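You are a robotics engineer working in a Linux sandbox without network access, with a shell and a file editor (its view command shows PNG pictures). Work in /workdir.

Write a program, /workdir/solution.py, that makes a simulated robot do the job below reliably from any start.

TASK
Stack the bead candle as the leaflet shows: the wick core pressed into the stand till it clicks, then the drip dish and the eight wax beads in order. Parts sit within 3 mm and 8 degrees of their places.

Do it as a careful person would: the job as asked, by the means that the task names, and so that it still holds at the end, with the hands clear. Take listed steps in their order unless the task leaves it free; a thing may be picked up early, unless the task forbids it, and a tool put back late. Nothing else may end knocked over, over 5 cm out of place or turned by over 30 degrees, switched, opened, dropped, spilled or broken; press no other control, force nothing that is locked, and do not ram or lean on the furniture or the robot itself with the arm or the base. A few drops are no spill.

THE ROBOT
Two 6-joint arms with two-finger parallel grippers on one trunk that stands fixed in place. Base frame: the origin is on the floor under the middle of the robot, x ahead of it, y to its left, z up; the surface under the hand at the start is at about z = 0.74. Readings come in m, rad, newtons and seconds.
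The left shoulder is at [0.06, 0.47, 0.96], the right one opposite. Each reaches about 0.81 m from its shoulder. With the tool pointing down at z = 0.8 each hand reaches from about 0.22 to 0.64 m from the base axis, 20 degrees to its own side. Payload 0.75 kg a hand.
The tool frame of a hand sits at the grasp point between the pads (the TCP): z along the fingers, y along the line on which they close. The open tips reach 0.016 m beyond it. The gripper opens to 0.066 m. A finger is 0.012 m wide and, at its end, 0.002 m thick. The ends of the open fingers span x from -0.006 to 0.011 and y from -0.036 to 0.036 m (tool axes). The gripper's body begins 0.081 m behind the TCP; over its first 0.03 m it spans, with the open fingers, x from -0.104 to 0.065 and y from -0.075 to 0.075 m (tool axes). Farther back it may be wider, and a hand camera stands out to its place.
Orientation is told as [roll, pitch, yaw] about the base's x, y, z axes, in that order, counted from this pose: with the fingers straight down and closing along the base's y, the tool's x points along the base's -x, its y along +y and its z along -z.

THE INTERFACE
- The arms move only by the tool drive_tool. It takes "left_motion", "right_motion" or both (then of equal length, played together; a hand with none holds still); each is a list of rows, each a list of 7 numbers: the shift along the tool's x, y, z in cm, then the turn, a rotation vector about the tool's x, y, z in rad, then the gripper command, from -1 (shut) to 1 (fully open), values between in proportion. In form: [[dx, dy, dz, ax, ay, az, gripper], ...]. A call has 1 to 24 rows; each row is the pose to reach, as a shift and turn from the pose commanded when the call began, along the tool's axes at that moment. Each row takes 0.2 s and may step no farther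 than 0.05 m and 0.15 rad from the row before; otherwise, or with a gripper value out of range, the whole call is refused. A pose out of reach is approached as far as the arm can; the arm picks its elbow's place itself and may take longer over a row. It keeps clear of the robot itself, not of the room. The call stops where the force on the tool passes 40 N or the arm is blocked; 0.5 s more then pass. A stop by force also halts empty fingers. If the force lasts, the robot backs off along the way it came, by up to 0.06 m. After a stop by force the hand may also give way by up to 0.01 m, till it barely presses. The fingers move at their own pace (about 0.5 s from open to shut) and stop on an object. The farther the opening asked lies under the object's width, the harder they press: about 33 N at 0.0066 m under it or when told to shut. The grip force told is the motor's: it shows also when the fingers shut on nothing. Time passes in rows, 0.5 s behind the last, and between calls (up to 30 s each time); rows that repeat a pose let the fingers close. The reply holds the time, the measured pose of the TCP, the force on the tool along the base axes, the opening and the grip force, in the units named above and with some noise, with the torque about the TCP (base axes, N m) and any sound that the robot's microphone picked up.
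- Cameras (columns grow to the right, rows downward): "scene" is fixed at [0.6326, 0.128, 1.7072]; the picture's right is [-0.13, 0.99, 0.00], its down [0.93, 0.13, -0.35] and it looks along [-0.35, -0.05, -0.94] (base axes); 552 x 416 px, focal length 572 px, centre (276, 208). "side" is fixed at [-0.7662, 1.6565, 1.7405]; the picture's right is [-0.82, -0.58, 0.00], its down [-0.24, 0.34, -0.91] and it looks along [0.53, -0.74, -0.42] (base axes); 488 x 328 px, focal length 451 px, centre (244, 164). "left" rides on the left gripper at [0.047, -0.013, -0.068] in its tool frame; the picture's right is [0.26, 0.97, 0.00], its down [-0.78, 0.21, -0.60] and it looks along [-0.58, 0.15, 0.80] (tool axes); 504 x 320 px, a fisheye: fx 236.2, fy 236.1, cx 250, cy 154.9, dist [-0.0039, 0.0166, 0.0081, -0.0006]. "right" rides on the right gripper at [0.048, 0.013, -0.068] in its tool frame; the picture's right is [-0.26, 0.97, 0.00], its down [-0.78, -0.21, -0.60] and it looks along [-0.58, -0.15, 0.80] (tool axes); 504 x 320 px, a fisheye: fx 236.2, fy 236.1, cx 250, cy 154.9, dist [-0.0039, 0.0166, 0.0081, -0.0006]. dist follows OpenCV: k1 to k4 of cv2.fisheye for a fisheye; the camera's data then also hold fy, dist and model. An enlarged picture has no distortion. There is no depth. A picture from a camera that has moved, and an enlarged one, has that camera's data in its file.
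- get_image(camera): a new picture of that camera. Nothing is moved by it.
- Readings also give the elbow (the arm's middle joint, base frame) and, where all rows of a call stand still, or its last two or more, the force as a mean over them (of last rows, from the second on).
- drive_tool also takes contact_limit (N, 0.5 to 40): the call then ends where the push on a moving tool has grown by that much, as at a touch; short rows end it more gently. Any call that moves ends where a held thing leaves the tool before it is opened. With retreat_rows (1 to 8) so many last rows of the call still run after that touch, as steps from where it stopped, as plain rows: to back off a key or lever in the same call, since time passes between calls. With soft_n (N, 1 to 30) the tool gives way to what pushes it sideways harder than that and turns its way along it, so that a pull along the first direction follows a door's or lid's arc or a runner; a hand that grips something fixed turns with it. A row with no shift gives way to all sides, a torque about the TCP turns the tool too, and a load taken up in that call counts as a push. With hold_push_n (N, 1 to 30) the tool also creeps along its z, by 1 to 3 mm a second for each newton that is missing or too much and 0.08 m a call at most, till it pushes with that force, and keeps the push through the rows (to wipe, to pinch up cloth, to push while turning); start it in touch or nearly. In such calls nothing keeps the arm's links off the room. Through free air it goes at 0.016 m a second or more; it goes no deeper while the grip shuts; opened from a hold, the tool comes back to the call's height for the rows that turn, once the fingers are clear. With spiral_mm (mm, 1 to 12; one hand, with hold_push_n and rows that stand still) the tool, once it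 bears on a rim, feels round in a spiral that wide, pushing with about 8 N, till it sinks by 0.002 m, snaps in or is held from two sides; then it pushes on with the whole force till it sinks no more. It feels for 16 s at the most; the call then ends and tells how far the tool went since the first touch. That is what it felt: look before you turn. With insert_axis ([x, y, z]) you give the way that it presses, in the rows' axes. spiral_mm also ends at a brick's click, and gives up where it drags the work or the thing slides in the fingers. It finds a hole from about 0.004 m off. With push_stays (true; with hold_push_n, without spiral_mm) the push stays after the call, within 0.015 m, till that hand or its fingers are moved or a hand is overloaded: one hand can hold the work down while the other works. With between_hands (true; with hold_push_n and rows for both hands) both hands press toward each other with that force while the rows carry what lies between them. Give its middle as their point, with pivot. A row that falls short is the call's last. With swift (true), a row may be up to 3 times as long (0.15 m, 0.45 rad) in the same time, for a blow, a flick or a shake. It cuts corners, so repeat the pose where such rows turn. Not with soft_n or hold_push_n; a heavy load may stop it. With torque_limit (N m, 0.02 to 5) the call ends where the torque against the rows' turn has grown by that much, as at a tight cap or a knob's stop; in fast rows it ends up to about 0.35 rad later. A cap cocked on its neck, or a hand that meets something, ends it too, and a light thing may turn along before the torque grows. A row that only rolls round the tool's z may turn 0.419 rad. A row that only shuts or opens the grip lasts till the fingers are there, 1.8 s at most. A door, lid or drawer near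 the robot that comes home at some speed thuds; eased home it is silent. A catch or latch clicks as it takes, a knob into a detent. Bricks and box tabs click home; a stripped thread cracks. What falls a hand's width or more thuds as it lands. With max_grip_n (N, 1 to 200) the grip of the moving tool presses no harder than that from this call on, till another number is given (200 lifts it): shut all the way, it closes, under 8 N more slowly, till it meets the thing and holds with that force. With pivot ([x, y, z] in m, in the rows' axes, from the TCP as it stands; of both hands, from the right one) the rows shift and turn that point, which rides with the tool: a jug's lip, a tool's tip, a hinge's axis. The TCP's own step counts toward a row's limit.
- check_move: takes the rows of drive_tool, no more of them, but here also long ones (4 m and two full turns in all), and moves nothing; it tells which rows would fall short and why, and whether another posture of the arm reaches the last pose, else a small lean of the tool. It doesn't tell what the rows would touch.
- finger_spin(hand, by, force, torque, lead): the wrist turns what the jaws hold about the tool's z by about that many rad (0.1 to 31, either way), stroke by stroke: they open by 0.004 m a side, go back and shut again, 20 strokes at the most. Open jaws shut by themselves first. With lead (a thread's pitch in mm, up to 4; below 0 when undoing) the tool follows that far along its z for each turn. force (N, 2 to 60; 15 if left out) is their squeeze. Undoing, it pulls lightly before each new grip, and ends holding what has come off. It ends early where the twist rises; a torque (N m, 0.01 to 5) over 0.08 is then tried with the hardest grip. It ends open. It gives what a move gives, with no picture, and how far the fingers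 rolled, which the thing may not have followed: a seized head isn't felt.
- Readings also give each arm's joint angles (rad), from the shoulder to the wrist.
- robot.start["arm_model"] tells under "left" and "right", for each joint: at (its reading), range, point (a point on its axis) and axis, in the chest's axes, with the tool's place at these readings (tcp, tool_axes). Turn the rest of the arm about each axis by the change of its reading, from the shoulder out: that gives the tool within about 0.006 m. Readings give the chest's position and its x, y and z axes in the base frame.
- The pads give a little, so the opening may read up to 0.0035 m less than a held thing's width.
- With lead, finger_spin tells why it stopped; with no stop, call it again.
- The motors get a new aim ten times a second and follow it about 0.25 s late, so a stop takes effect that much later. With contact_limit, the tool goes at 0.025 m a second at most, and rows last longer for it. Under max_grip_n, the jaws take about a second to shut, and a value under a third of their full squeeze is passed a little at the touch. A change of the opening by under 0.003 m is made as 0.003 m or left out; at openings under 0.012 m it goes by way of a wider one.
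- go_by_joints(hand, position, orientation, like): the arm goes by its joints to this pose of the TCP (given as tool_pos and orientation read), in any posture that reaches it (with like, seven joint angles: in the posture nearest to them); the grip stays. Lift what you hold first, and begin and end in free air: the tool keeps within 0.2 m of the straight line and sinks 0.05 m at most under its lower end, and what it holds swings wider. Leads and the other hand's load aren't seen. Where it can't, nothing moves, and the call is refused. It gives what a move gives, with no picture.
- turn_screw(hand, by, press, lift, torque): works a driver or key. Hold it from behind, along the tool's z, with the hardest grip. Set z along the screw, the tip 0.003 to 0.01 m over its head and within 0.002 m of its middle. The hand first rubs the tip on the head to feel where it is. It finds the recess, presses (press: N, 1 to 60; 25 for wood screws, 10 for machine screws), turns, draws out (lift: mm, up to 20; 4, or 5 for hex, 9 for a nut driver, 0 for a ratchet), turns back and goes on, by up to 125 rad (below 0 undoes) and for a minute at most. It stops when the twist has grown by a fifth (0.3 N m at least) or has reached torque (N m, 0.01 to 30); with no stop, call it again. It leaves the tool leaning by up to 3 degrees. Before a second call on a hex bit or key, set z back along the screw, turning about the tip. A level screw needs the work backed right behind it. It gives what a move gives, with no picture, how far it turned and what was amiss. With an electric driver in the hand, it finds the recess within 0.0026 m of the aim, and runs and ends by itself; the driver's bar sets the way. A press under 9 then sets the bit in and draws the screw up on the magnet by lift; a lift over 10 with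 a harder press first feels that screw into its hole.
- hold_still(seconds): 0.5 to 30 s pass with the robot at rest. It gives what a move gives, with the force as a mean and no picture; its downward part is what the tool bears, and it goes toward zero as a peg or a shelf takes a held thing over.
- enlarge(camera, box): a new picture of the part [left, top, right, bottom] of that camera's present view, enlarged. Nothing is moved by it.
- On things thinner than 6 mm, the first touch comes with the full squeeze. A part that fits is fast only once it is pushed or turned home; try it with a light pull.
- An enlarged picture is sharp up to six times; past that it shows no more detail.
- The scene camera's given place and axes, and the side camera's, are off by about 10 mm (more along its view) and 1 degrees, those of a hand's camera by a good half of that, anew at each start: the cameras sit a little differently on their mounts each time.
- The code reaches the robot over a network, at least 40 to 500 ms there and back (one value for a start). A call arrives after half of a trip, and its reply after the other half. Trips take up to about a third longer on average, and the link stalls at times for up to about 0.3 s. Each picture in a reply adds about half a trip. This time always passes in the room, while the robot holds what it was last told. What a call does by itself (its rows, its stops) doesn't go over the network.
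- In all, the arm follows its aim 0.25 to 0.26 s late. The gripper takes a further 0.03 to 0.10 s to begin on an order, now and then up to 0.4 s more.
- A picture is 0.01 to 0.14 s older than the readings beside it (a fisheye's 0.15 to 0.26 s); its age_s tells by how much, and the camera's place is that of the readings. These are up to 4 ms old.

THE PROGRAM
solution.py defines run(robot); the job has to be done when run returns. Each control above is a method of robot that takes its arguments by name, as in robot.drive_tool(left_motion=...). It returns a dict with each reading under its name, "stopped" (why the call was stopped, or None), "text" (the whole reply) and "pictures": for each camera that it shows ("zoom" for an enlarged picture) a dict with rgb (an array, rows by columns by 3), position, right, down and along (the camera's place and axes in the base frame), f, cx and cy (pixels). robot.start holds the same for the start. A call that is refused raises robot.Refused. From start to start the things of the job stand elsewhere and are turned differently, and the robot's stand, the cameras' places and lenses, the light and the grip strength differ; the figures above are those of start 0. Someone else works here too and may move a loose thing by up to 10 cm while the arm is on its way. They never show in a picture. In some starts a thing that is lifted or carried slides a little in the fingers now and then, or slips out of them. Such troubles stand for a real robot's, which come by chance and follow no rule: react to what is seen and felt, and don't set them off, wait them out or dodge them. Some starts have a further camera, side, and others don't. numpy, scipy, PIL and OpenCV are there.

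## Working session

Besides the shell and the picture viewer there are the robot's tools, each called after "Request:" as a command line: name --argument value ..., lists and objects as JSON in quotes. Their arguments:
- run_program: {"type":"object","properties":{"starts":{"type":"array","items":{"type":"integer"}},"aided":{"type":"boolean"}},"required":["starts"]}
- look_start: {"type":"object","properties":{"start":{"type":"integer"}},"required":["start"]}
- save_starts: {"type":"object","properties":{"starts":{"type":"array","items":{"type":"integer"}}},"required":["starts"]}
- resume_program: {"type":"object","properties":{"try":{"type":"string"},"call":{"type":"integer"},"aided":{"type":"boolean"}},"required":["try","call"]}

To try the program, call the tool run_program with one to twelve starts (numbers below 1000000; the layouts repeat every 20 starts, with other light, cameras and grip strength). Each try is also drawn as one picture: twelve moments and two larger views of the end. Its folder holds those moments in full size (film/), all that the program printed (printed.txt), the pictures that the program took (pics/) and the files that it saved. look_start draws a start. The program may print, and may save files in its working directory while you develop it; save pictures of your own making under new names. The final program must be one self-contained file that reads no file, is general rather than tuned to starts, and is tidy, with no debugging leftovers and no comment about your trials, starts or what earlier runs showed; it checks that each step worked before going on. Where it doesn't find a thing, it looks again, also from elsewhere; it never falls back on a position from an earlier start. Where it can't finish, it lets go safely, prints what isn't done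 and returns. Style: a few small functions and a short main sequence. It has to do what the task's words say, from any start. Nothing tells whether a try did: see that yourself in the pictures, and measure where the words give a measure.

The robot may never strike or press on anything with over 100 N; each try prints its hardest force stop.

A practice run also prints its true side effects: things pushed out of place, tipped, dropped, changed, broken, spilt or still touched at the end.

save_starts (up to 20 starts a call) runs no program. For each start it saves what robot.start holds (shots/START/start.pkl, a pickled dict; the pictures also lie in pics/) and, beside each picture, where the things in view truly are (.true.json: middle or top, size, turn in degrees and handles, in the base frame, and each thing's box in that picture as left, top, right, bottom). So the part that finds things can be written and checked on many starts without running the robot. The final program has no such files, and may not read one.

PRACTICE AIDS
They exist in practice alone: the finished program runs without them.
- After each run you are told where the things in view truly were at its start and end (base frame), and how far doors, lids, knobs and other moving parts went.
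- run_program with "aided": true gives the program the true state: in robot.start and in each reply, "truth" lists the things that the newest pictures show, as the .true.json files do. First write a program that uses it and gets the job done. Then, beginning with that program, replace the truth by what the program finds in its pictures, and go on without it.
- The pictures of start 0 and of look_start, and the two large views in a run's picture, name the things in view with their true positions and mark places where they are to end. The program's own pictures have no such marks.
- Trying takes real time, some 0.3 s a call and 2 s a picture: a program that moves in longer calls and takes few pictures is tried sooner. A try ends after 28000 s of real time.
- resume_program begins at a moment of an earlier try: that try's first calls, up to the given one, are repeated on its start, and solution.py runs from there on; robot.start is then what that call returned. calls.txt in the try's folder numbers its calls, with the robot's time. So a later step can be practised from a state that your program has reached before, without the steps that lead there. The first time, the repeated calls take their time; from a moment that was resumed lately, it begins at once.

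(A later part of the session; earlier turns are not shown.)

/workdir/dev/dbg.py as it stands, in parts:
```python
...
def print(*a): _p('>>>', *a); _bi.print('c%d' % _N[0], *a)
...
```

```bash
cd /workdir && cat src/f_job.py dev/dbg.py tr.sh build.sh
```

```text
# ---------------------------------------------------------------- the steps of the job

def take(hand, part, force):
    """Shut the fingers on the part, which they centre."""
    held = hand.pose.inverse() @ part
    hand.held, hand.taken_at = held.shifted([0, -held.place[1], 0]), hand.pose
    hand.grip(0, force)


def let_go(hand, opening=WIDE):
    """Open the fingers and draw them back."""
    hand.grip(opening)
    hand.held = None
    hand.move(hand.pose.along(-0.05), pace=0.012)


def put_back(hand):
    if hand.held and hand.reading("gripper_width") > 4 * MM:
        hand.travel(hand.taken_at.shifted(0.04 * UP))
        hand.glide(hand.taken_at)
        let_go(hand)
    hand.held = None


def pick_core(table):
    """Draw the core out of its holder; gives the hand that has it."""
    shape, seen = SHAPES["core"], table.locate("core")
    hand = min(table.hands, key=lambda hand: level_distance(hand.shoulder, seen.place))
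    core = hand.overlook("core", seen)
    if not core:
        raise Trouble("the core is not where it was")
    held = in_hand(0.04, 47)
    hand.travel(hand.aim(core.place, held).along(-0.07))
    core = hand.see("core", shape, core, 0.025, 1e4)
    hand.move(hand.aim(core.place + 0.015 * UP, held), pace=0.012)
    core = hand.see("core", shape, core, 8 * MM, 1e5)
    hand.glide(hand.aim(core.place, held))
    take(hand, hand.see("core", shape, core, 6 * MM, 1e5), 200)
    hand.glide(hand.pose.shifted(0.03 * UP), stride=0.01, within=0.01, steer=5 * MM)
    hand.see_held("core", CORE_FOOT, 2e5)
    return hand


def insert_core(table, hand):
    """Bring the core's foot over the stand's hole and lower it in."""
    stand = table.seated_core(hand).along(-SOCKET)
    hand.travel(hand.aim(stand.place + 0.08 * UP + 0.09 * unit((hand.shoulder - stand.place) * [1, 1, 0])))
    stand = hand.see("stand", SHAPES["stand"], stand, 0.1, 1e5)
    for _ in range(6):
        if level_distance(hand.pose.carry(hand.held.place), stand.place) > 0.015:
            hand.move(hand.aim(stand.place + (POST + 0.025) * UP))
        hand.glide(hand.aim(stand.place + (POST + 8 * MM) * UP))
        hand.see_held("core", CORE_FOOT, 2e5)
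        stand = hand.look(STAND, stand, 0.012, 1e6) or hand.see("stand", SHAPES["stand"], stand, 0.11, 1e6)
        if level_distance(hand.pose.carry(hand.held.place), stand.place) < 2 * MM:
            break
    hand.glide(hand.aim(stand.place + (SOCKET + 2 * MM) * UP), stride=4 * MM, within=0.01, steer=3 * MM)
    if hand.pose.carry(hand.held.place)[2] > stand.place[2] + POST:
        raise Trouble("the core missed its hole")
    return stand


def press_core(hand):
    """Push the core straight down, a little harder each time, till it clicks."""
    goal = hand.aim(hand.pose.carry(hand.held.place))
    for _ in range(20):
        hand.nudge(goal.at_height(hand.pose.place[2] - 6 * MM))
        clicked = "snap" in hand.reply["text"] or "click" in hand.reply["text"]
        if clicked or hand.reading("contact_force")[2] > 33:
            break
    hand.send(hand.measured._replace(tilt=0))
    let_go(hand)
    return clicked


def seat_core(table, name):
    for hand in table.hands:
        hand.calibrate(Pose(table.stand, np.eye(3)))
        hand.park()
    hand = pick_core(table)
    insert_core(table, hand)
    if not press_core(hand):
        raise Trouble("the core did not click")
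    return True


def pick(table, name):
    """Pick a part up with the hand that suits it best; gives that hand."""
    shape, seen = SHAPES[name], table.locate(name)
    hand = min(table.hands, key=lambda hand: table.best_grasp(hand, name, seen.shifted(hand.offset)))
    part = hand.overlook(name, seen)
    if not part:
        raise Trouble(f"the {name} is not where it was")

    def grasp():
        return grasp_poses(hand, name, part, lean, [spin])[0]

    hand.opening = opening_for(name)
    for _ in range(3):
        cost, lean, spin = table.best_grasp(hand, name, part)
        if cost > 40:
            raise Trouble(f"the {hand.name} hand cannot get at the {name}")
        hand.travel(grasp().along(-0.012).shifted((shape.height + 0.018) * UP))
        planned, part = part, hand.see(name, shape, part, 0.02)
        if angle_between(planned.axis, part.axis) < 12 * DEG:
            break
    hand.glide(grasp().shifted((shape.height + 4 * MM) * UP), stride=8 * MM, within=2 * MM)
    part = hand.see(name, shape, part, 8 * MM)
    hand.glide(grasp(), within=2.5 * MM)
    part = hand.see(name, shape, part, 8 * MM)
    if np.linalg.norm(grasp().place - hand.pose.place) > 6 * MM:
        raise Trouble(f"the fingers did not get round the {name}")
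    take(hand, part, 20)
    hand.move(hand.pose.shifted(0.03 * UP), pace=0.01)
    hand.see_held(name, shape)
    return hand


def set_down(table, hand, name):
    spot = table.free_spot(hand, name)
    hand.travel(hand.aim(spot + 0.035 * UP))
    hand.glide(hand.aim(spot - 0.01 * UP), within=0.01, steer=5 * MM)
    let_go(hand, opening_for(name))


def thread(table, hand, name):
    """Lower the held part over the wick and down the core, as far as the palm leaves room; True if it is then seated."""
    shape, core = SHAPES[name], table.seated_core(hand)

    def over(height):
        return hand.aim(core.along(CORE_LENGTH).place + height * UP)

    hand.travel(over(0.05))
    hand.see_held(name, shape)
    core = hand.see("wick", CORE_TIP, core, 0.025, 1e6)
    eye = hand.held.inverse().carry(hand.mount.place)
    hover = eye[2] * shape.radius / (np.hypot(*eye[:2]) - shape.radius) + 4 * MM
    for _ in range(3):
        hand.glide(over(hover))
        core = hand.see("wick", CORE_TIP, core, 8 * MM, 1e6)
        if level_distance(over(0).place, hand.pose.place) < 1.8 * MM:
            break
    hand.offset = core.along(CORE_LENGTH).place - (CORE_LENGTH + SOCKET) * UP - table.stand
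    if not hand.glide(over(-0.012), within=0.01):
        raise Trouble(f"the {name} missed the wick")
    depth = min(CORE_LENGTH - seat_height(name) - 3 * MM, 0.095 / abs(hand.held.axis[2]), 0.118)
    hand.glide(over(-depth), stride=0.012, within=0.01, steer=2 * MM)
    if hand.pose.place[2] > over(-0.016).place[2]:
        raise Trouble(f"the {name} caught on the core's tip")
    let_go(hand)
    seat = core.along(seat_height(name))
    part = hand.look(shape, seat, 0.012, 1e3)
    return part is not None and np.linalg.norm(part.place - seat.place) < 8 * MM


def stack(table, name):
    """One go at a part; True if it is on the core afterwards."""
    if table.shows_on_core(name):
        return True
    hand = pick(table, name)
    if table.can_thread(hand, hand.held):
        return thread(table, hand, name)
    set_down(table, hand, name)
    return False


def persist(table, step, name):
    """Survey the table and try the step, anew after each trouble; True once it is done."""
    for _ in range(6):
        try:
            table.survey()
            if step(table, name):
                return True
        except Trouble as trouble:
            print(f"Trouble: {trouble}")
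            for hand in table.hands:
                put_back(hand)
    return False


def run(robot):
    table = Table(robot)
    for name in list(table.loose):
        if not persist(table, seat_core if name == "core" else stack, name):
            print("Not done: " + ", ".join(table.loose))
            break
        table.loose.remove(name)
    for hand in table.hands:
        hand.park()


# ---- development logging
import pickle as _pk, time as _tm, traceback as _tb, builtins as _bi
np.set_printoptions(precision=1, suppress=True, linewidth=200)
_LOG = []; _T = {}; _N = [0]; _CH = []; _OUT = open('trace.txt', 'w'); _t0 = _tm.time()
def _p(*a): _bi.print(*a, file=_OUT); _OUT.flush()
def print(*a): _p('>>>', *a); _bi.print('c%d' % _N[0], *a)
_fit = fit
def _name(shape):
    for k, v in list(SHAPES.items()) + list(globals().items()):
        if v is shape: return k
    return type(shape).__name__
def fit(view, shape, guesses, slack, stiffness=100.0):
    m, p = _fit(view, shape, guesses, slack, stiffness)
    c = shape.middle; n = _name(shape); t = _T.get('core' if n.startswith('CORE') else n)
    _p('  #%d c%d fit %s %.2f at' % (len(_LOG), _N[0], n, m), p.place * 1000, 'd', (p.carry(c) - guesses[0].carry(c)) * 1000, 'ax', p.axis[:2] / DEG,
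       *(('| err', (p.along(shape.height / 2).place - t['centre']) * 1000, 'tilt', t['tilt']) if t else ()))
    _LOG.append(dict(name=n, jpg=cv2.imencode('.jpg', view.rgb, [1, 95])[1], f=view.f, c=view.centre + .5, cam=tuple(view.camera), guesses=[tuple(g) for g in guesses],
                     slack=slack, stiff=stiffness, m=m, pose=tuple(p), px=np.float32(view.outline(shape, p)[1]), truth=dict(_T), call=_N[0]))
    return m, p
_ci = Chart.__init__
def _chart(s, view, *a):
    _ci(s, view, *a); _CH.append(dict(rgb=view.rgb, f=view.f, c=view.centre + .5, cam=tuple(view.camera), fish=view.fisheye, truth=dict(_T), call=_N[0]))
Chart.__init__ = _chart
_CUR = ['core']
def _rel():
    if 'stand' in _T and _CUR[0] in _T:
        s = np.array(_T['stand']['centre']); t = _T[_CUR[0]]
        return 'true stand %s/%d %s rel %s/%d' % (s[:2] * 1000, _T['stand']['tilt'], _CUR[0], (t['centre'] - s * [1, 1, 0]) * 1000, t['tilt'])
_send = Hand.send
def _sendlog(s, command, *a, **k):
    old = s.command; _send(s, command, *a, **k)
    if command is old and not k: return
    d = np.subtract(s.measured, s.command)
    _p('     c%d %s' % (_N[0], s.name[0]), s.pose.place * 1000, 'lag', d[:4] * [s.command[1], 1, 1, .216] * 1000, 'att', np.array(s.command[3:]) / DEG, 'q', s.reading('joint angles')[4:] / DEG,
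       'F', s.reading('contact_force'), 'w %.1f' % (s.reading('gripper_width') * 1000), _rel() if s.held else '')
Hand.send = _sendlog
_gl = Hand.glide
def _glide(s, goal, *a, **k):
    r = _gl(s, goal, *a, **k); _p('   glide', r, 'off', (s.pose.place - goal.place) * 1000); return r
Hand.glide = _glide
_sh = Hand.see_held
def _see_held(s, *a, **k):
    _sh(s, *a, **k); t = s.held.inverse(); h = unit(t.axis * [1, 1, 0])
    _p('   held: tips ahead %.1f up %.1f lean %.1f side %.1f' % (t.place @ h * 1000, t.place[2] * 1000, np.arctan2(-s.held.axis[0], -s.held.axis[2]) / DEG, s.held.axis[1] / DEG))
Hand.see_held = _see_held
def _wrap(owner, n, show=False):
    f = getattr(owner, n) if owner else globals()[n]
    def g(*a, **k):
        w = [x for x in a if isinstance(x, str)]
        if n in ('stack', 'seat_core'): _CUR[0] = w[0]
        if n == 'best_grasp' and len(a) > 4: return f(*a, **k)
        _p('== %s' % n, *w, *[x.name for x in a if isinstance(x, Hand)], 'c%d t%.0f' % (_N[0], _tm.time() - _t0))
        r = f(*a, **k)
        if show: _p('   ->', r if not isinstance(r, np.ndarray) else r * 1000)
        if n == 'calibrate': _p('   errors', a[0].errors / DEG, 'offset', a[0].offset * 1000)
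        return r
    setattr(owner, n, g) if owner else globals().__setitem__(n, g)
for _n in ('stack', 'seat_core', 'pick', 'thread', 'set_down', 'take', 'let_go', 'insert_core', 'press_core'):
    if _n in globals(): _wrap(None, _n)
_wrap(Table, 'best_grasp', True); _wrap(Table, 'free_spot', True); _wrap(Hand, 'calibrate'); _wrap(Table, 'shows_on_core', True); _wrap(Hand, 'overlook'); _wrap(Table, 'survey')
class _Spy:
    def __init__(s, r): s._r = r; s.start = r.start; s.Refused = r.Refused; s._see(r.start)
    def _see(s, r):
        for t in r.get('truth', []):
            k = t['name'].split()[0]; _T[{'iron': 'stand', 'drip': 'dish', 'wick': 'core', 'core': 'board'}.get(k, k)] = t
    def __getattr__(s, n):
        def call(**kw):
            _N[0] += 1
            r = getattr(s._r, n)(**kw); s._see(r)
            ex = [l for l in r['text'].split('\n') if not l.startswith(('left_', 'right_', 'chest', 'clock', 'stops so far')) and 'joints allow' not in l]
            if ex and n not in ('enlarge', 'get_image'): _p('   !c%d' % _N[0], n, ex)
            return r
        return call
_run = run
def run(robot):
    try: _run(_Spy(robot))
    except Exception: print(_tb.format_exc())
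    print('end, %.0f s' % (_tm.time() - _t0))
    _pk.dump(_LOG, open('log.pkl', 'wb')); _pk.dump(_CH, open('charts.pkl', 'wb')); _OUT.close()
# tr.sh RUN from to : trace between call numbers
awk -v a=$2 -v b=$3 '{ if (match($0,/c[0-9]+/)) c=substr($0,RSTART+1,RLENGTH-1)+0; if (c>=a && c<=b) print }' runs/$1/trace.txt | sed 's/  */ /g; s/\[ /[/g; s/ \]/]/g; s/true stand//; s/np.float64//g; s/ q \[[^]]*\]//; s/ att \[[^]]*\]//' | cut -c1-200
cd /workdir; if [ "$1" = final ]; then cat src/*.py > solution.py; else cat src/*.py $@ dev/dbg.py > solution.py; fi; python3 -m py_compile solution.py && wc solution.py
```

```bash
cd /workdir && sh build.sh && ls runs
```

```text
 1060  6078 50479 solution.py
002_start0
003_start12
004_start13
004_start3
005_start19
005_start31
005_start38
006_start0
007_start0
008_start0
008_start1
```

Request:
run_program --starts '[0,18,11,5]' --aided true

```text
start 0: the program ran to its end; ended at 389 s after 339 calls; force stops 0; side effects: none; picture: runs/009_start0/film.png
truly, at the start (base frame, m): iron candle stand middle [0.401, 0.089, 0.757], turned -95.0 degrees; drip dish middle [0.356, -0.075, 0.754], turned 70.0 degrees; fluted wax bead middle [0.411, 0.268, 0.757], turned -165.0 degrees; flat wax bead middle [0.393, 0.428, 0.754], turned -132.0 degrees; round wax bead middle [0.366, -0.228, 0.76], turned -77.0 degrees; six-sided wax bead middle [0.299, 0.415, 0.756], turned 7.0 degrees; drum wax bead middle [0.441, -0.133, 0.756], turned 143.0 degrees; flower wax bead middle [0.312, 0.228, 0.754], turned -28.0 degrees; cone wax bead middle [0.46, -0.013, 0.756], turned 10.0 degrees; small wax bead middle [0.34, 0.317, 0.755], turned 44.0 degrees; wick core middle [0.454, -0.209, 0.825], turned 89.0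 degrees; core board middle [0.411, -0.132, 0.755], turned -91.0 degrees; bead candle leaflet middle [0.646, 0.089, 0.873], turned -87.0 degrees; bead board middle [0.379, 0.333, 0.744], turned -85.0 degrees
truly, at the end (base frame, m): iron candle stand middle [0.401, 0.089, 0.757], turned -95.0 degrees; drip dish middle [0.401, 0.089, 0.779], turned 74.0 degrees; fluted wax bead middle [0.401, 0.089, 0.785], turned 171.0 degrees; flat wax bead middle [0.401, 0.089, 0.798], turned 180.0 degrees; round wax bead middle [0.401, 0.089, 0.814], turned -55.0 degrees; six-sided wax bead middle [0.299, 0.415, 0.756], turned 7.0 degrees; drum wax bead middle [0.442, -0.133, 0.756], turned 144.0 degrees; flower wax bead middle [0.312, 0.228, 0.754], turned -28.0 degrees; cone wax bead middle [0.46, -0.012, 0.756], turned 11.0 degrees; small wax bead middle [0.34, 0.317, 0.755], turned 44.0 degrees; wick core middle [0.401, 0.089, 0.832], turned 104.0 degrees; bead candle leaflet middle [0.646, 0.089, 0.873], turned -87.0 degrees; core board middle [0.412, -0.132, 0.755], turned -91.0 degrees; bead board middle [0.379, 0.333, 0.744], turned -85.0 degrees; teal t-shirt middle [0.573, 0.634, 0.79], its own corners (two of the hem, then the upper outer ends) [[0.673, 0.591, 0.746], [0.64, 0.609, 0.745], [0.67, 0.674, 0.775], [0.67, 0.659, 0.748]], the middle of its top edge [0.515, 0.656, 0.822], 12% lying open; washing basket middle [0.57, 0.64, 0.782], turned -90.0 degrees
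c339 Traceback (most recent call last):
  File "solution.py", line 1057, in run
    try: _run(_Spy(robot))
         ~~~~^^^^^^^^^^^^^
  File "solution.py", line 974, in run
    if not persist(table, seat_core if name == "core" else stack, name):
           ~~~~~~~^^^^^^^^^^^^^^^^^^^^^^^^^^^^^^^^^^^^^^^^^^^^^^^^^^^^^
  File "solution.py", line 961, in persist
    table.survey()
    ~~~~~~~~~~~~^^
  File "solution.py", line 1034, in g
    r = f(*a, **k)
  File "solution.py", line 703, in survey
    hand.park()
    ~~~~~~~~~^^
  File "solution.py", line 582, in park
    self.reply = self.robot.go_by_joints(hand=self.name, position=self.wrist_at(polar).carry(TCP).tolist(),
                 ~~~~~~~~~~~~~~~~~~~~~~~^^^^^^^^^^^^^^^^^^^^^^^^^^^^^^^^^^^^^^^^^^^^^^^^^^^^^^^^^^^^^^^^^^^
                                         orientation=[0, -polar.lean, polar.bearing], like=[0, 0, 0, 1.8, 0, 1.3, 0])
                                         ^^^^^^^^^^^^^^^^^^^^^^^^^^^^^^^^^^^^^^^^^^^^^^^^^^^^^^^^^^^^^^^^^^^^^^^^^^^^
  File "solution.py", line 1050, in call
    r = getattr(s._r, n)(**kw); s._see(r)
           ~~~~~~~~~~~~^^
Refused: it found no way there; nothing moved

c339 end, 314 s

start 18: the program ran to its end; ended at 564 s after 446 calls; force stops 0; side effects: none; picture: runs/009_start18/film.png
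truly, at the start (base frame, m): iron candle stand middle [0.445, 0.085, 0.757], turned -90.0 degrees; drip dish middle [0.495, -0.145, 0.754], turned -76.0 degrees; fluted wax bead middle [0.505, 0.22, 0.757], turned -166.0 degrees; flat wax bead middle [0.359, 0.19, 0.753], turned -120.0 degrees; round wax bead middle [0.351, -0.173, 0.756], turned -3.0 degrees; six-sided wax bead middle [0.403, 0.35, 0.756], turned 90.0 degrees; drum wax bead middle [0.403, -0.009, 0.754], turned 169.0 degrees; flower wax bead middle [0.501, 0.317, 0.754], turned 167.0 degrees; cone wax bead middle [0.498, -0.033, 0.758], turned -4.0 degrees; small wax bead middle [0.424, 0.185, 0.753], turned -178.0 degrees; wick core middle [0.496, -0.203, 0.825], turned 90.0 degrees; bead board middle [0.445, 0.305, 0.744], turned -90.0 degrees; core board middle [0.45, -0.128, 0.755], turned -90.0 degrees; bead candle leaflet middle [0.67, 0.05, 0.873], turned -86.0 degrees
truly, at the end (base frame, m): iron candle stand middle [0.445, 0.085, 0.757], turned -90.0 degrees; drip dish middle [0.445, 0.085, 0.779], turned -59.0 degrees; fluted wax bead middle [0.445, 0.085, 0.785], turned 179.0 degrees; flat wax bead middle [0.445, 0.085, 0.798], turned -50.0 degrees; round wax bead middle [0.445, 0.085, 0.814], turned -114.0 degrees; six-sided wax bead middle [0.445, 0.084, 0.832], turned 103.0 degrees; drum wax bead middle [0.403, -0.009, 0.754], turned 168.0 degrees; flower wax bead middle [0.501, 0.318, 0.754], turned 167.0 degrees; cone wax bead middle [0.497, -0.034, 0.758], turned -4.0 degrees; small wax bead middle [0.424, 0.185, 0.753], turned -179.0 degrees; wick core middle [0.445, 0.085, 0.832], turned 118.0 degrees; teal t-shirt middle [0.623, 0.634, 0.79], its own corners (two of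 the hem, then the upper outer ends) [[0.722, 0.591, 0.746], [0.69, 0.61, 0.745], [0.72, 0.674, 0.775], [0.72, 0.659, 0.748]], the middle of its top edge [0.564, 0.656, 0.822], 12% lying open
c399 Trouble: the right hand cannot get at the drum
c408 Trouble: the right hand cannot get at the drum
c417 Trouble: the right hand cannot get at the drum
c426 Trouble: the right hand cannot get at the drum
c435 Trouble: the right hand cannot get at the drum
c444 Trouble: the right hand cannot get at the drum
c444 Not done: drum, flower, cone, small
c446 end, 443 s

start 11: the program ran to its end; ended at 909 s after 812 calls; force stops 0; side effects: none; picture: runs/009_start11/film.png
truly, at the start (base frame, m): iron candle stand middle [0.336, 0.102, 0.757], turned -87.0 degrees; drip dish middle [0.305, -0.09, 0.754], turned 90.0 degrees; fluted wax bead middle [0.388, 0.238, 0.757], turned 86.0 degrees; flat wax bead middle [0.315, 0.426, 0.754], turned -101.0 degrees; round wax bead middle [0.379, -0.267, 0.753], turned 16.0 degrees; six-sided wax bead middle [0.284, 0.357, 0.756], turned 94.0 degrees; drum wax bead middle [0.41, -0.135, 0.756], turned -171.0 degrees; flower wax bead middle [0.313, 0.221, 0.754], turned -49.0 degrees; cone wax bead middle [0.273, -0.024, 0.758], turned 169.0 degrees; small wax bead middle [0.41, 0.432, 0.753], turned 159.0 degrees; wick core middle [0.39, -0.21, 0.825], turned 90.0 degrees; bead candle leaflet middle [0.595, 0.129, 0.873], turned -88.0 degrees; bead board middle [0.349, 0.317, 0.744], turned -94.0 degrees; core board middle [0.345, -0.135, 0.755], turned -90.0 degrees
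truly, at the end (base frame, m): iron candle stand middle [0.337, 0.102, 0.757], turned -87.0 degrees; drip dish middle [0.337, 0.102, 0.779], turned 99.0 degrees; fluted wax bead middle [0.337, 0.102, 0.785], turned 68.0 degrees; flat wax bead middle [0.336, 0.102, 0.798], turned -176.0 degrees; round wax bead middle [0.337, 0.102, 0.814], turned 56.0 degrees; six-sided wax bead middle [0.336, 0.102, 0.832], turned 35.0 degrees; drum wax bead middle [0.336, 0.102, 0.846], turned -145.0 degrees; flower wax bead middle [0.336, 0.102, 0.858], turned -59.0 degrees; cone wax bead middle [0.274, -0.024, 0.758], turned 169.0 degrees; small wax bead middle [0.41, 0.433, 0.753], turned 159.0 degrees; wick core middle [0.337, 0.102, 0.832], turned 115.0 degrees; teal t-shirt middle [0.523, 0.634, 0.79], its own corners (two of the hem, then the upper outer ends) [[0.623, 0.591, 0.746], [0.59, 0.609, 0.745], [0.62, 0.674, 0.775], [0.62, 0.659, 0.748]], the middle of its top edge [0.465, 0.656, 0.822], 12% lying open; washing basket middle [0.52, 0.64, 0.782], turned -90.0 degrees; bead board middle [0.349, 0.317, 0.744], turned -94.0 degrees; folded teal t-shirt middle [0.579, -0.479, 0.769], turned -89.0 degrees
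c248 Trouble: the left arm was stopped (stopped in row 8 (left hand): the held thing left the tool; the commanded pose is now the measured one)
c607 Trouble: the fingers did not get round the cone
c647 Trouble: the fingers did not get round the cone
c688 Trouble: the fingers did not get round the cone
c728 Trouble: the fingers did not get round the cone
c768 Trouble: the fingers did not get round the cone
c810 Trouble: the fingers did not get round the cone
c810 Not done: cone, small
c812 end, 865 s

start 5: the program ran to its end; ended at 191 s after 142 calls; force stops 7, the hardest at 40 N; side effects: none; picture: runs/009_start5/film.png
truly, at the start (base frame, m): iron candle stand middle [0.416, 0.174, 0.757], turned -149.0 degrees; drip dish middle [0.357, -0.009, 0.754], turned -44.0 degrees; fluted wax bead middle [0.45, 0.319, 0.757], turned 85.0 degrees; flat wax bead middle [0.417, 0.522, 0.752], turned 34.0 degrees; round wax bead middle [0.32, -0.189, 0.751], turned 172.0 degrees; six-sided wax bead middle [0.335, 0.526, 0.754], turned -68.0 degrees; drum wax bead middle [0.443, -0.04, 0.756], turned 90.0 degrees; flower wax bead middle [0.34, 0.394, 0.754], turned -154.0 degrees; cone wax bead middle [0.437, 0.053, 0.758], turned -97.0 degrees; small wax bead middle [0.453, 0.372, 0.755], turned 177.0 degrees; wick core middle [0.44, -0.11, 0.825], turned 90.0 degrees; core board middle [0.395, -0.035, 0.755], turned -90.0 degrees; bead board middle [0.412, 0.399, 0.744], turned -95.0 degrees; bead candle leaflet middle [0.642, 0.144, 0.873], turned -94.0 degrees
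truly, at the end (base frame, m): iron candle stand middle [0.416, 0.174, 0.757], turned -149.0 degrees; drip dish middle [0.357, -0.009, 0.754], turned -44.0 degrees; fluted wax bead middle [0.45, 0.319, 0.757], turned 85.0 degrees; flat wax bead middle [0.417, 0.522, 0.752], turned 34.0 degrees; round wax bead middle [0.32, -0.189, 0.751], turned 172.0 degrees; six-sided wax bead middle [0.335, 0.526, 0.754], turned -68.0 degrees; drum wax bead middle [0.443, -0.04, 0.756], turned 90.0 degrees; flower wax bead middle [0.34, 0.394, 0.754], turned -154.0 degrees; cone wax bead middle [0.437, 0.053, 0.758], turned -97.0 degrees; small wax bead middle [0.453, 0.372, 0.755], turned 177.0 degrees; wick core middle [0.44, -0.11, 0.825], turned 90.0 degrees; bead board middle [0.412, 0.399, 0.744], turned -95.0 degrees; teal t-shirt middle [0.573, 0.734, 0.79], its own corners (two of the hem, then the upper outer ends) [[0.672, 0.691, 0.746], [0.64, 0.71, 0.745], [0.67, 0.774, 0.775], [0.67, 0.759, 0.748]], the middle of its top edge [0.514, 0.756, 0.822], 12% lying open; washing basket middle [0.57, 0.74, 0.782], turned -90.0 degrees
c65 Trouble: the right hand lost sight of the core
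c81 Trouble: the right arm was stopped (stopped in row 5 (right hand): the force on the tool passed its limit at 40 N (the readings are from after the stop); the commanded pose is now the measured one)
c96 Trouble: the right arm was stopped (stopped in row 5 (right hand): the force on the tool passed its limit at 40 N (the readings are from after the stop); the commanded pose is now the measured one)
c111 Trouble: the right arm was stopped (stopped in row 5 (right hand): the force on the tool passed its limit at 40 N (the readings are from after the stop); the commanded pose is now the measured one)
c126 Trouble: the right arm was stopped (stopped in row 5 (right hand): the force on the tool passed its limit at 40 N (the readings are from after the stop); the commanded pose is now the measured one)
c141 Trouble: the right arm was stopped (stopped in row 5 (right hand): the force on the tool passed its limit at 40 N (the readings are from after the stop); the commanded pose is now the measured one)
c141 Not done: core, dish, fluted, flat, round, six-sided, drum, flower, cone, small
c142 end, 123 s
```

```bash
cd /workdir && sh tr.sh 009_start5 0 82
```

```text
== survey c0 t0
 !c2 go_by_joints ['stopped (right hand): the force on the tool passed its limit at 40 N (the readings are from after the stop); the commanded pose is now the measured one']
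 #0 c4 fit stand 0.72 at [413.3 168.7 757.2] d [1.3 2.7 17.2] ax [0.4 1.] | err [-2.6 -5. 17.2] tilt 0
== seat_core core c4 t5
== calibrate left c4 t5
== overlook stand left c4 t5
 c5 l [316.3 249.5 956.1] lag [2.4 0.5 -4.2 -3.5] F [-2.6 2.9 -0.9] w 66.0 
 #1 c7 fit Fingers 0.82 at [319.9 246.7 959.9] d [3.5 -2.6 3.8] ax [-0.4 0.5]
 #2 c9 fit stand 0.67 at [413. 183.3 735.2] d [2.6 19. -4.8] ax [-0.2 -2.] | err [-3.1 8.7 -4.8] tilt 0
 c10 l [320.5 260.4 960.5] lag [1.6 7.3 -6.3 -3.7] F [2.3 -1.5 0.3] w 66.0 
 #3 c12 fit STAND 0.65 at [412.2 183.4 734.8] d [-0.8 0.2 -0.3] ax [-0.3 -1.9]
 c13 l [249.9 304.1 953.7] lag [0.6 2.9 0.2 -3.1] F [1.5 -1.4 0.7] w 66.0 
 #4 c15 fit STAND 0.68 at [414.5 172. 733.1] d [3.9 2. -3.8] ax [-0.7 -1.4]
 errors [-1.2 -1.7 -2.3] offset [5.8 7.6 -5.8]
 c16 l [248.5 304.9 982.8] lag [1.4 2.3 -5.3 -5.2] F [0. -0.8 -1.9] w 66.0 
== calibrate right c17 t17
== overlook stand right c17 t17
 !c19 drive_tool ['right hand out of reach, approached as far as the arm can: row 12 (row 12: the arm is stretched; short by 0.008 m and 0.017 rad)']
 c19 r [372.8 -17. 986.8] lag [-62.3 3.5 23.4 1.] F [-0.4 -0.4 0.2] w 66.0 
 #5 c21 fit Fingers 0.81 at [375.4 -11.3 980.3] d [1.6 4.5 -0.8] ax [-2.2 1.]
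 #6 c23 fit stand 0.64 at [415.8 193.9 754.2] d [5.5 29.6 14.2] ax [0.2 -2.9] | err [-0.1 19.1 14.2] tilt 0
 c24 r [369.7 -13.2 981.5] lag [-63.9 5.4 18.1 0.4] F [0.7 0.8 0.4] w 66.0 
 #7 c26 fit STAND 0.65 at [415.8 194.8 752.2] d [-0.1 0.8 -2.] ax [-0.1 -3.3]
 c27 r [361.5 -50.5 977.6] lag [-52.6 6.2 16.9 -0.2] F [1.3 3.4 -0.4] w 66.0 
 c28 r [361.5 -50.7 973.7] lag [-52.9 3.9 21. 2.4] F [1.8 2.3 0.1] w 66.0 
 #8 c30 fit STAND 0.73 at [417.1 164.9 738.3] d [-0.7 -3.6 -2.8] ax [0.6 -0.2]
 errors [2.6 -2. -0.8] offset [6.5 0.5 -1.9]
 !c31 go_by_joints ['stopped (right hand): the force on the tool passed its limit at 40 N (the readings are from after the stop); the commanded pose is now the measured one']
 #9 c32 fit core 0.61 at [438. -124.7 751.9] d [0.2 -0. 4.9] ax [0.3 1.2] | err [-1.6 -13.1 2.9] tilt 0
== overlook core right c32 t30
 c33 r [320.1 -186.7 953.4] lag [60.6 -0.6 -8.8 3.7] F [-1.7 -2.3 0.3] w 66.0 
 #10 c35 fit core 0.61 at [436.3 -116.5 742.4] d [-7.9 9.9 -2.7] ax [-0.6 -0.] | err [-4.4 -6.5 -6.6] tilt 0
 c36 r [360.4 -99.6 943.3] lag [39.2 8.1 -15.3 -1.5] F [1.7 3. -1.1] w 66.0 
 !c37 drive_tool ["right hand out of reach, approached as far as the arm can: row 2 (row 2: the arm can't take that pose from this posture; short by 0.028 m and 0.0 rad)"]
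 c37 r [361.3 -98.5 920.5] lag [38.1 6.2 86.1 3.2] F [0.4 -0.3 1.5] w 66.0 
 #11 c39 fit core 0.52 at [442.4 -129.7 758.5] d [5.1 -12.8 16.1] ax [-2.4 0.8] | err [-0.8 -18.7 9.4] tilt 0
 c40 r [396. -72.2 899.9] lag [47. 3.7 83.4 0.5] F [-2.4 -1.9 0.5] w 66.0 
 #12 c42 fit core 0.64 at [439.4 -126.8 767.4] d [-2.9 3. 8.9] ax [-2.2 1.] | err [-3.6 -15.4 18.3] tilt 0
 c43 r [441.7 -110.7 901.4] lag [47.3 11.3 88.2 4.5] F [0.3 0.6 1.1] w 66.0 
 c44 r [437. -118.6 891.1] lag [45.9 13.4 84.9 3.2] F [1.3 0.1 0.2] w 66.0 
 c45 r [437.3 -119.8 890.7] lag [45.1 14.5 91.3 2.3] F [0.7 0.4 0.] w 66.0 
 c46 r [437.4 -120.9 885.1] lag [43.2 13.3 90.7 3.8] F [0. 0.2 -0.4] w 66.0 
 c47 r [435.9 -120.9 878.3] lag [42.4 12.8 90.7 2.8] F [-0.9 0. 1.1] w 66.0 
 c48 r [435.8 -119. 872.8] lag [41.9 12.8 91.3 2.7] F [0.1 0.2 0.8] w 66.0 
 c49 r [436.3 -118.5 865.9] lag [41.5 13.5 90.4 2.8] F [0.2 0.9 0.9] w 66.0 
 c50 r [435.7 -118.4 859.6] lag [41.6 13.5 89.9 3.1] F [0.9 0.2 1.9] w 66.0 
 c51 r [435.4 -118. 853.3] lag [41.5 13.8 89.6 3.2] F [0.1 0.4 2.] w 66.0 
 c52 r [434.5 -118.4 847.3] lag [41.9 13. 89.5 3.5] F [-0.2 0.1 1.8] w 66.0 
 c53 r [434.9 -119.1 840.7] lag [41.1 13. 89.6 2.4] F [-0.2 -0.2 0.4] w 66.0 
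 c54 r [435. -117.8 834.8] lag [41.1 13.4 89.9 2.3] F [0.8 0.9 0.8] w 66.0 
 c55 r [435. -117.7 828.6] lag [41. 13.8 89.8 2.1] F [1.7 0.3 1.9] w 66.0 
 c56 r [435.3 -117.3 823.4] lag [40.7 14.3 90.3 2.6] F [1.3 0.3 1.5] w 66.0 
 c57 r [435.1 -117.7 816.7] lag [40. 14.8 89.6 2.6] F [0.6 0.1 1.6] w 66.0 
 c58 r [435.1 -117.7 812.1] lag [39.2 14.9 90.7 3.1] F [1.1 0. 2.2] w 66.0 
 c59 r [434.3 -118.7 804.5] lag [38.5 13.8 89. 3.3] F [0.6 -0.1 1.] w 66.0 
 c60 r [432.9 -118.2 803.7] lag [38. 12.8 88.7 2.6] F [-1.3 -0.6 0.7] w 66.0 
 c61 r [432.5 -118.1 802.7] lag [38.1 11.8 88.4 1.5] F [-1.1 -1.7 0.3] w 66.0 
 c62 r [432.5 -118.7 801.6] lag [38. 11.3 88.9 -0.7] F [-2. -2. 1.7] w 66.0 
 c63 r [433.1 -116.7 800.7] lag [37.9 11.1 88. -0.7] F [-1.7 -1.8 1.8] w 66.0 
 glide True off [-8.4 8.1 -4.]
 #13 c65 fit core 0.38 at [430.2 -125.5 768.1] d [-8.4 0.8 0.7] ax [-0.8 0.2] | err [-10.9 -15.2 19.1] tilt 0
>>> Trouble: the right hand lost sight of the core
== survey c65 t53
 !c66 drive_tool ["right hand out of reach, approached as far as the arm can: row 3 (row 3: the arm can't take that pose from this posture; short by 0.007 m and 0.0 rad)"]
 c66 r [429. -115.9 875.3] lag [43.9 10.5 -119.8 -3.7] F [1.2 0. -1.3] w 66.0 
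 #14 c69 fit stand 0.72 at [413.3 168.6 757.2] d [1.3 2.7 17.2] ax [0.4 1.1] | err [-2.6 -5. 17.2] tilt 0
== seat_core core c69 t58
== calibrate left c69 t58
== overlook stand left c69 t58
 c70 l [316.3 246.8 954.8] lag [0.6 -1.4 -5.5 -3.7] F [-2.5 1.7 -0.8] w 66.0 
 #15 c72 fit stand 0.69 at [413.9 172. 737.6] d [-2.2 0.2 3.3] ax [-0. -0.2] | err [-2.1 -2. -2.4] tilt 0
 c73 l [315. 246.5 957.1] lag [0.5 1.5 -10.1 -5.6] F [-0.9 -0.3 -1.7] w 66.0 
 #16 c75 fit STAND 0.64 at [414.5 171.8 736.7] d [0.6 -0.2 -0.8] ax [-0.1 -0.]
 c76 l [246.8 302.8 953.5] lag [0.9 0.8 0.2 -3.5] F [0.6 -0.8 0.7] w 66.0 
 #17 c78 fit STAND 0.68 at [413.8 170.3 733.9] d [3.4 1.8 -2.6] ax [-0.7 -1.3]
 errors [-1.2 -1.8 -2.1] offset [4.8 6. -5.1]
 c79 l [245.7 303.6 981.9] lag [1.4 0.5 -6.1 -5.7] F [-0.2 -0.6 -1.5] w 66.0 
== calibrate right c80 t68
== overlook stand right c80 t68
 !c81 drive_tool ['stopped in row 5 (right hand): the force on the tool passed its limit at 40 N (the readings are from after the stop); the commanded pose is now the measured one']
>>> Trouble: the right arm was stopped (stopped in row 5 (right hand): the force on the tool passed its limit at 40 N (the readings are from after the stop); the commanded pose is now the measured one
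== survey c81 t69
```

```bash
cd /workdir && sh tr.sh 009_start0 325 340; sh tr.sh 009_start18 390 400
```

```text
 c325 r [403.8 80.1 891.] lag [0.9 1.5 -3.7 -3.1] F [0.2 1. 1.6] w 38.4  [401. 89.]/0 round rel [0. 0. 895.]/0
 c326 r [403.4 80.3 879.9] lag [1. 1.5 -3. -2.7] F [0.3 1.9 1.5] w 38.4  [401. 89.]/0 round rel [-1. 0. 884.]/0
 c327 r [403.8 79.7 870.5] lag [0.5 -0. -1.3 -0.8] F [1.8 3.6 2.9] w 38.4  [401. 89.]/0 round rel [0. -1. 875.]/1
 c328 r [404. 79.7 858.5] lag [0.2 -0.8 -1.8 0.3] F [3.3 4.7 2.7] w 38.4  [401. 89.]/0 round rel [0. -1. 862.]/0
 c329 r [403.7 79.1 847.2] lag [0.5 -1.4 -1.2 0.4] F [2.2 3.1 2.6] w 38.4  [401. 89.]/0 round rel [0. -1. 851.]/1
 c330 r [403.9 79.6 833.1] lag [1. -0.1 -2.7 -1.] F [1.5 2.1 1.8] w 38.4  [401. 89.]/0 round rel [0. -1. 837.]/1
 c331 r [404.1 79.7 821.3] lag [0.6 1.1 -2. -2.] F [0.5 3. 2.3] w 38.4  [401. 89.]/0 round rel [0. -1. 825.]/0
 c332 r [404. 79.7 814.2] lag [0.3 -0. -0.9 -0.4] F [2.2 2.9 2.5] w 38.4  [401. 89.]/0 round rel [0. -1. 818.]/1
 c333 r [404.3 79.8 812.1] lag [-0.2 -0.9 -1.9 1.2] F [3.1 3.9 3.3] w 38.4  [401. 89.]/0 round rel [0. -1. 816.]/1
 glide True off [0.9 0. -0.2]
== let_go right c333 t309
 c334 r [404. 79.3 811.7] lag [-0.2 -0.8 -1.9 0.3] F [-0.7 -1.6 0.] w 66.0  [401. 89.]/0 round rel [0. 0. 814.]/0
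 c335 r [390.7 56.9 848.9] lag [-0.8 3.9 -20.7 -7.8] F [3. 4.2 -2.] w 66.0 
 #62 c337 fit round 0.60 at [403.6 79. 802.] d [0.7 -0.5 0.7] ax [0.3 0.3] | err [2.6 -9.9 -1.] tilt 0
== survey c337 t313
 c338 r [392.1 57.8 979.8] lag [0. 7.6 -22.8 -10.2] F [-0.4 0.1 -1.1] w 66.0 
>>> Traceback (most recent call last):
 File "solution.py", line 1057, in run
 try: _run(_Spy(robot))
 ~~~~^^^^^^^^^^^^^
 File "solution.py", line 974, in run
 if not persist(table, seat_core if name == "core" else stack, name):
 ~~~~~~~^^^^^^^^^^^^^^^^^^^^^^^^^^^^^^^^^^^^^^^^^^^^^^^^^^^^^
 File "solution.py", line 961, in persist
 table.survey()
 ~~~~~~~~~~~~^^
 File "solution.py", line 1034, in g
 r = f(*a, **k)
 File "solution.py", line 703, in survey
 hand.park()
 ~~~~~~~~~^^
 File "solution.py", line 582, in park
 self.reply = self.robot.go_by_joints(hand=self.name, position=self.wrist_at(polar).carry(TCP).tolist(),
 ~~~~~~~~~~~~~~~~~~~~~~~^^^^^^^^^^^^^^^^^^^^^^^^^^^^^^^^^^^^^^^^^^^^^^^^^^^^^^^^^^^^^^^^^^^
 orientation=[0, -polar.lean, polar.bearing], like=[0, 0, 0, 1.8, 0, 1.3, 0])
 ^^^^^^^^^^^^^^^^^^^^^^^^^^^^^^^^^^^^^^^^^^^^^^^^^^^^^^^^^^^^^^^^^^^^^^^^^^^^
 File "solution.py", line 1050, in call
 r = getattr(s._r, n)(**kw); s._see(r)
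 ~~~~~~~~~~~~^^
Refused: it found no way there; nothing moved

>>> end, 314 s
 #75 c390 fit six-sided 0.59 at [445.4 84.6 821.7] d [0. 0.1 0.8] ax [0.3 -0.1] | err [0.5 0.6 -3.3] tilt 0
== survey c390 t378
 c391 l [428.8 97.3 980.2] lag [-0.9 5.9 -18. -10.2] F [1. -0.4 -2.] w 66.0 
 #76 c394 fit stand 0.81 at [444.4 83. 729.6] d [-1.5 -0.9 -10.4] ax [5.2 1.9] | err [0.9 -1.4 -10.5] tilt 0
== stack drum c394 t382
== shows_on_core drum c394 t382
 -> False
== pick drum c394 t382
 #77 c395 fit drum 0.40 at [403.6 -10.6 750.] d [0.4 -2. 2.4] ax [6.7 21.4] | err [1.4 1. 2.4] tilt 40
 #78 c395 fit drum 0.63 at [402.5 -14.6 741.8] d [-1.5 -4.1 -6.9] ax [0.2 36.8] | err [-0.5 -1.1 -6.9] tilt 40
== best_grasp drum left c395 t383
 -> Grasp(cost=(136.61424756001728), lean=38, spin=(2.5132741228718345))
== best_grasp drum right c395 t383
 -> Grasp(cost=(88.28449484696968), lean=45, spin=(-0.8377580409572782))
== overlook drum right c395 t383
 c397 r [324.7 -116.5 954.] lag [1.3 -0.1 -7.9 -4.1] F [-2.1 -3.5 0.3] w 65.8 
 #79 c399 fit drum 0.66 at [401.6 -18. 745.5] d [-1.2 -2. 2.5] ax [0.5 37.2] | err [-1.4 -4.4 -3.2] tilt 40
== best_grasp drum right c399 t388
 -> Grasp(cost=(85.67768535836863), lean=45, spin=(-0.8377580409572782))
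>>> Trouble: the right hand cannot get at the drum
== survey c399 t388
 c400 r [326.3 -114.7 987.3] lag [1.4 4.4 -13.6 -6.3] F [-1.6 -1. -1.8] w 55.8 
```

View /workdir/runs/009_start5/film.png

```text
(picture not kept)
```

```bash
cd /workdir && ls runs/009_start5 runs/009_start5/film runs/009_start5/pics | head -70; head -c 1500 runs/009_start5/calls.txt
```

```text
runs/009_start5:
calls.txt
charts.pkl
film
film.png
log.pkl
pics
printed.txt
solution.py
trace.txt

runs/009_start5/film:
00_0s.png
01_19s.png
02_40s.png
03_63s.png
04_80s.png
05_91s.png
06_103s.png
07_117s.png
08_131s.png
09_151s.png
10_171s.png
11_191s.png

runs/009_start5/pics:
000_left.json
000_left.png
000_right.json
000_right.png
000_scene.json
000_scene.png
000_side.json
000_side.png
003_scene.json
003_scene.png
004_zoom.json
004_zoom.png
008_zoom.json
008_zoom.png
010_zoom.json
010_zoom.png
013_zoom.json
013_zoom.png
017_zoom.json
017_zoom.png
024_zoom.json
024_zoom.png
027_zoom.json
027_zoom.png
030_zoom.json
030_zoom.png
035_zoom.json
035_zoom.png
037_zoom.json
037_zoom.png
041_zoom.json
041_zoom.png
046_zoom.json
046_zoom.png
049_zoom.json
049_zoom.png
077_zoom.json
077_zoom.png
081_scene.json
081_scene.png
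082_zoom.json
082_zoom.png
086_zoom.json
086_zoom.png
1 2.4 s go_by_joints
2 4.8 s go_by_joints
3 5.0 s get_image
4 6.3 s enlarge
5 11.5 s drive_tool
6 12.4 s drive_tool
7 12.6 s enlarge
8 13.7 s drive_tool
9 13.9 s enlarge
10 14.9 s drive_tool
11 15.8 s drive_tool
12 16.0 s enlarge
13 18.7 s drive_tool
14 19.6 s drive_tool
15 19.7 s enlarge
16 21.1 s drive_tool
17 23.4 s go_by_joints
18 29.1 s drive_tool
19 32.2 s drive_tool
20 33.1 s drive_tool
21 33.3 s enlarge
22 34.4 s drive_tool
23 34.5 s enlarge
24 35.6 s drive_tool
25 36.5 s drive_tool
26 36.7 s enlarge
27 39.1 s drive_tool
28 40.0 s drive_tool
29 40.9 s drive_tool
30 41.0 s enlarge
31 43.9 s go_by_joints
32 44.2 s enlarge
33 49.9 s drive_tool
34 50.7 s drive_tool
35 50.9 s enlarge
36 53.2 s drive_tool
37 54.6 s drive_tool
38 55.5 s drive_tool
39 55.7 s enlarge
40 57.6 s drive_tool
41 58.5 s drive_tool
42 58.7 s enlarge
43 62.7 s drive_tool
44 64.0 s drive_tool
45 65.1 s drive_tool
46 66.6 s drive_tool
47 67.7 s drive_tool
48 68.8 s drive_tool
49 70.1 s drive_tool
50 71.2 s drive_tool
51 72.2 s drive_tool
52 73.3 s drive_tool
53 74.4 s drive_tool
54 75.5 s drive_tool
55 76.6 s drive_tool
56 77.6 s drive_tool
57 78.7 s drive_tool
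58 79.8 s drive_tool
59 80.9 s drive_tool
60 81.8 s drive_tool
61 82.7 s drive_tool
62 83.5 s drive_tool
63 84.5 s drive_tool
64 85.4 s drive_tool
65 85.6 s enlarge
66 87.4 s drive_tool
67 90.7 s go_by_joints
68 90.8 s get_image
69 92.1 s enlarge
70 97.1 s drive_tool
71 98.0 s drive_tool
72 98.1 s enlarge
73 99.2 s drive_tool
74 100.1 s drive_too
```

```bash
cd /workdir && python3 -c "
import cv2,numpy as np,glob
ims=[]
for s in range(20):
    f=glob.glob(f'shots/{s}/pics/*side.png')
    if f:
        im=cv2.imread(f[0]); im=cv2.resize(im,(488,328)); cv2.putText(im,str(s),(10,30),0,1,(0,0,255),2); ims.append(im)
print(len(ims))
while len(ims)%4: ims.append(ims[0]*0)
cv2.imwrite('/tmp/m.png',np.vstack([np.hstack(ims[i:i+4]) for i in range(0,len(ims),4)]))
"; grep -n "c31\|c33 \|c66\|c81\|c18\|c19" runs/009_start5/trace.txt | cut -c1-250
```

```text
20
18:   !c19 drive_tool ['right hand out of reach, approached as far as the arm can: row 12 (row 12: the arm is stretched; short by 0.008 m and 0.017 rad)']
19:     c19 r [372.8 -17.  986.8] lag [-62.3   3.5  23.4   1. ] att [0. 0. 0.] q [  2.2 112.3  -2.8] F [-0.4 -0.4  0.2] w 66.0 
28:   !c31 go_by_joints ['stopped (right hand): the force on the tool passed its limit at 40 N (the readings are from after the stop); the commanded pose is now the measured one']
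31:     c33 r [ 320.1 -186.7  953.4] lag [60.6 -0.6 -8.8  3.7] att [-0.  0.  0.] q [-3.6 73.8 -4. ] F [-1.7 -2.3  0.3] w 66.0 
64:   !c66 drive_tool ["right hand out of reach, approached as far as the arm can: row 3 (row 3: the arm can't take that pose from this posture; short by 0.007 m and 0.0 rad)"]
65:     c66 r [ 429.  -115.9  875.3] lag [  43.9   10.5 -119.8   -3.7] att [49.8  0.   2.3] q [ 124.9    2.8 -128.2] F [ 1.2  0.  -1.3] w 66.0 
80:   !c81 drive_tool ['stopped in row 5 (right hand): the force on the tool passed its limit at 40 N (the readings are from after the stop); the commanded pose is now the measured one']
82:== survey c81 t69
```

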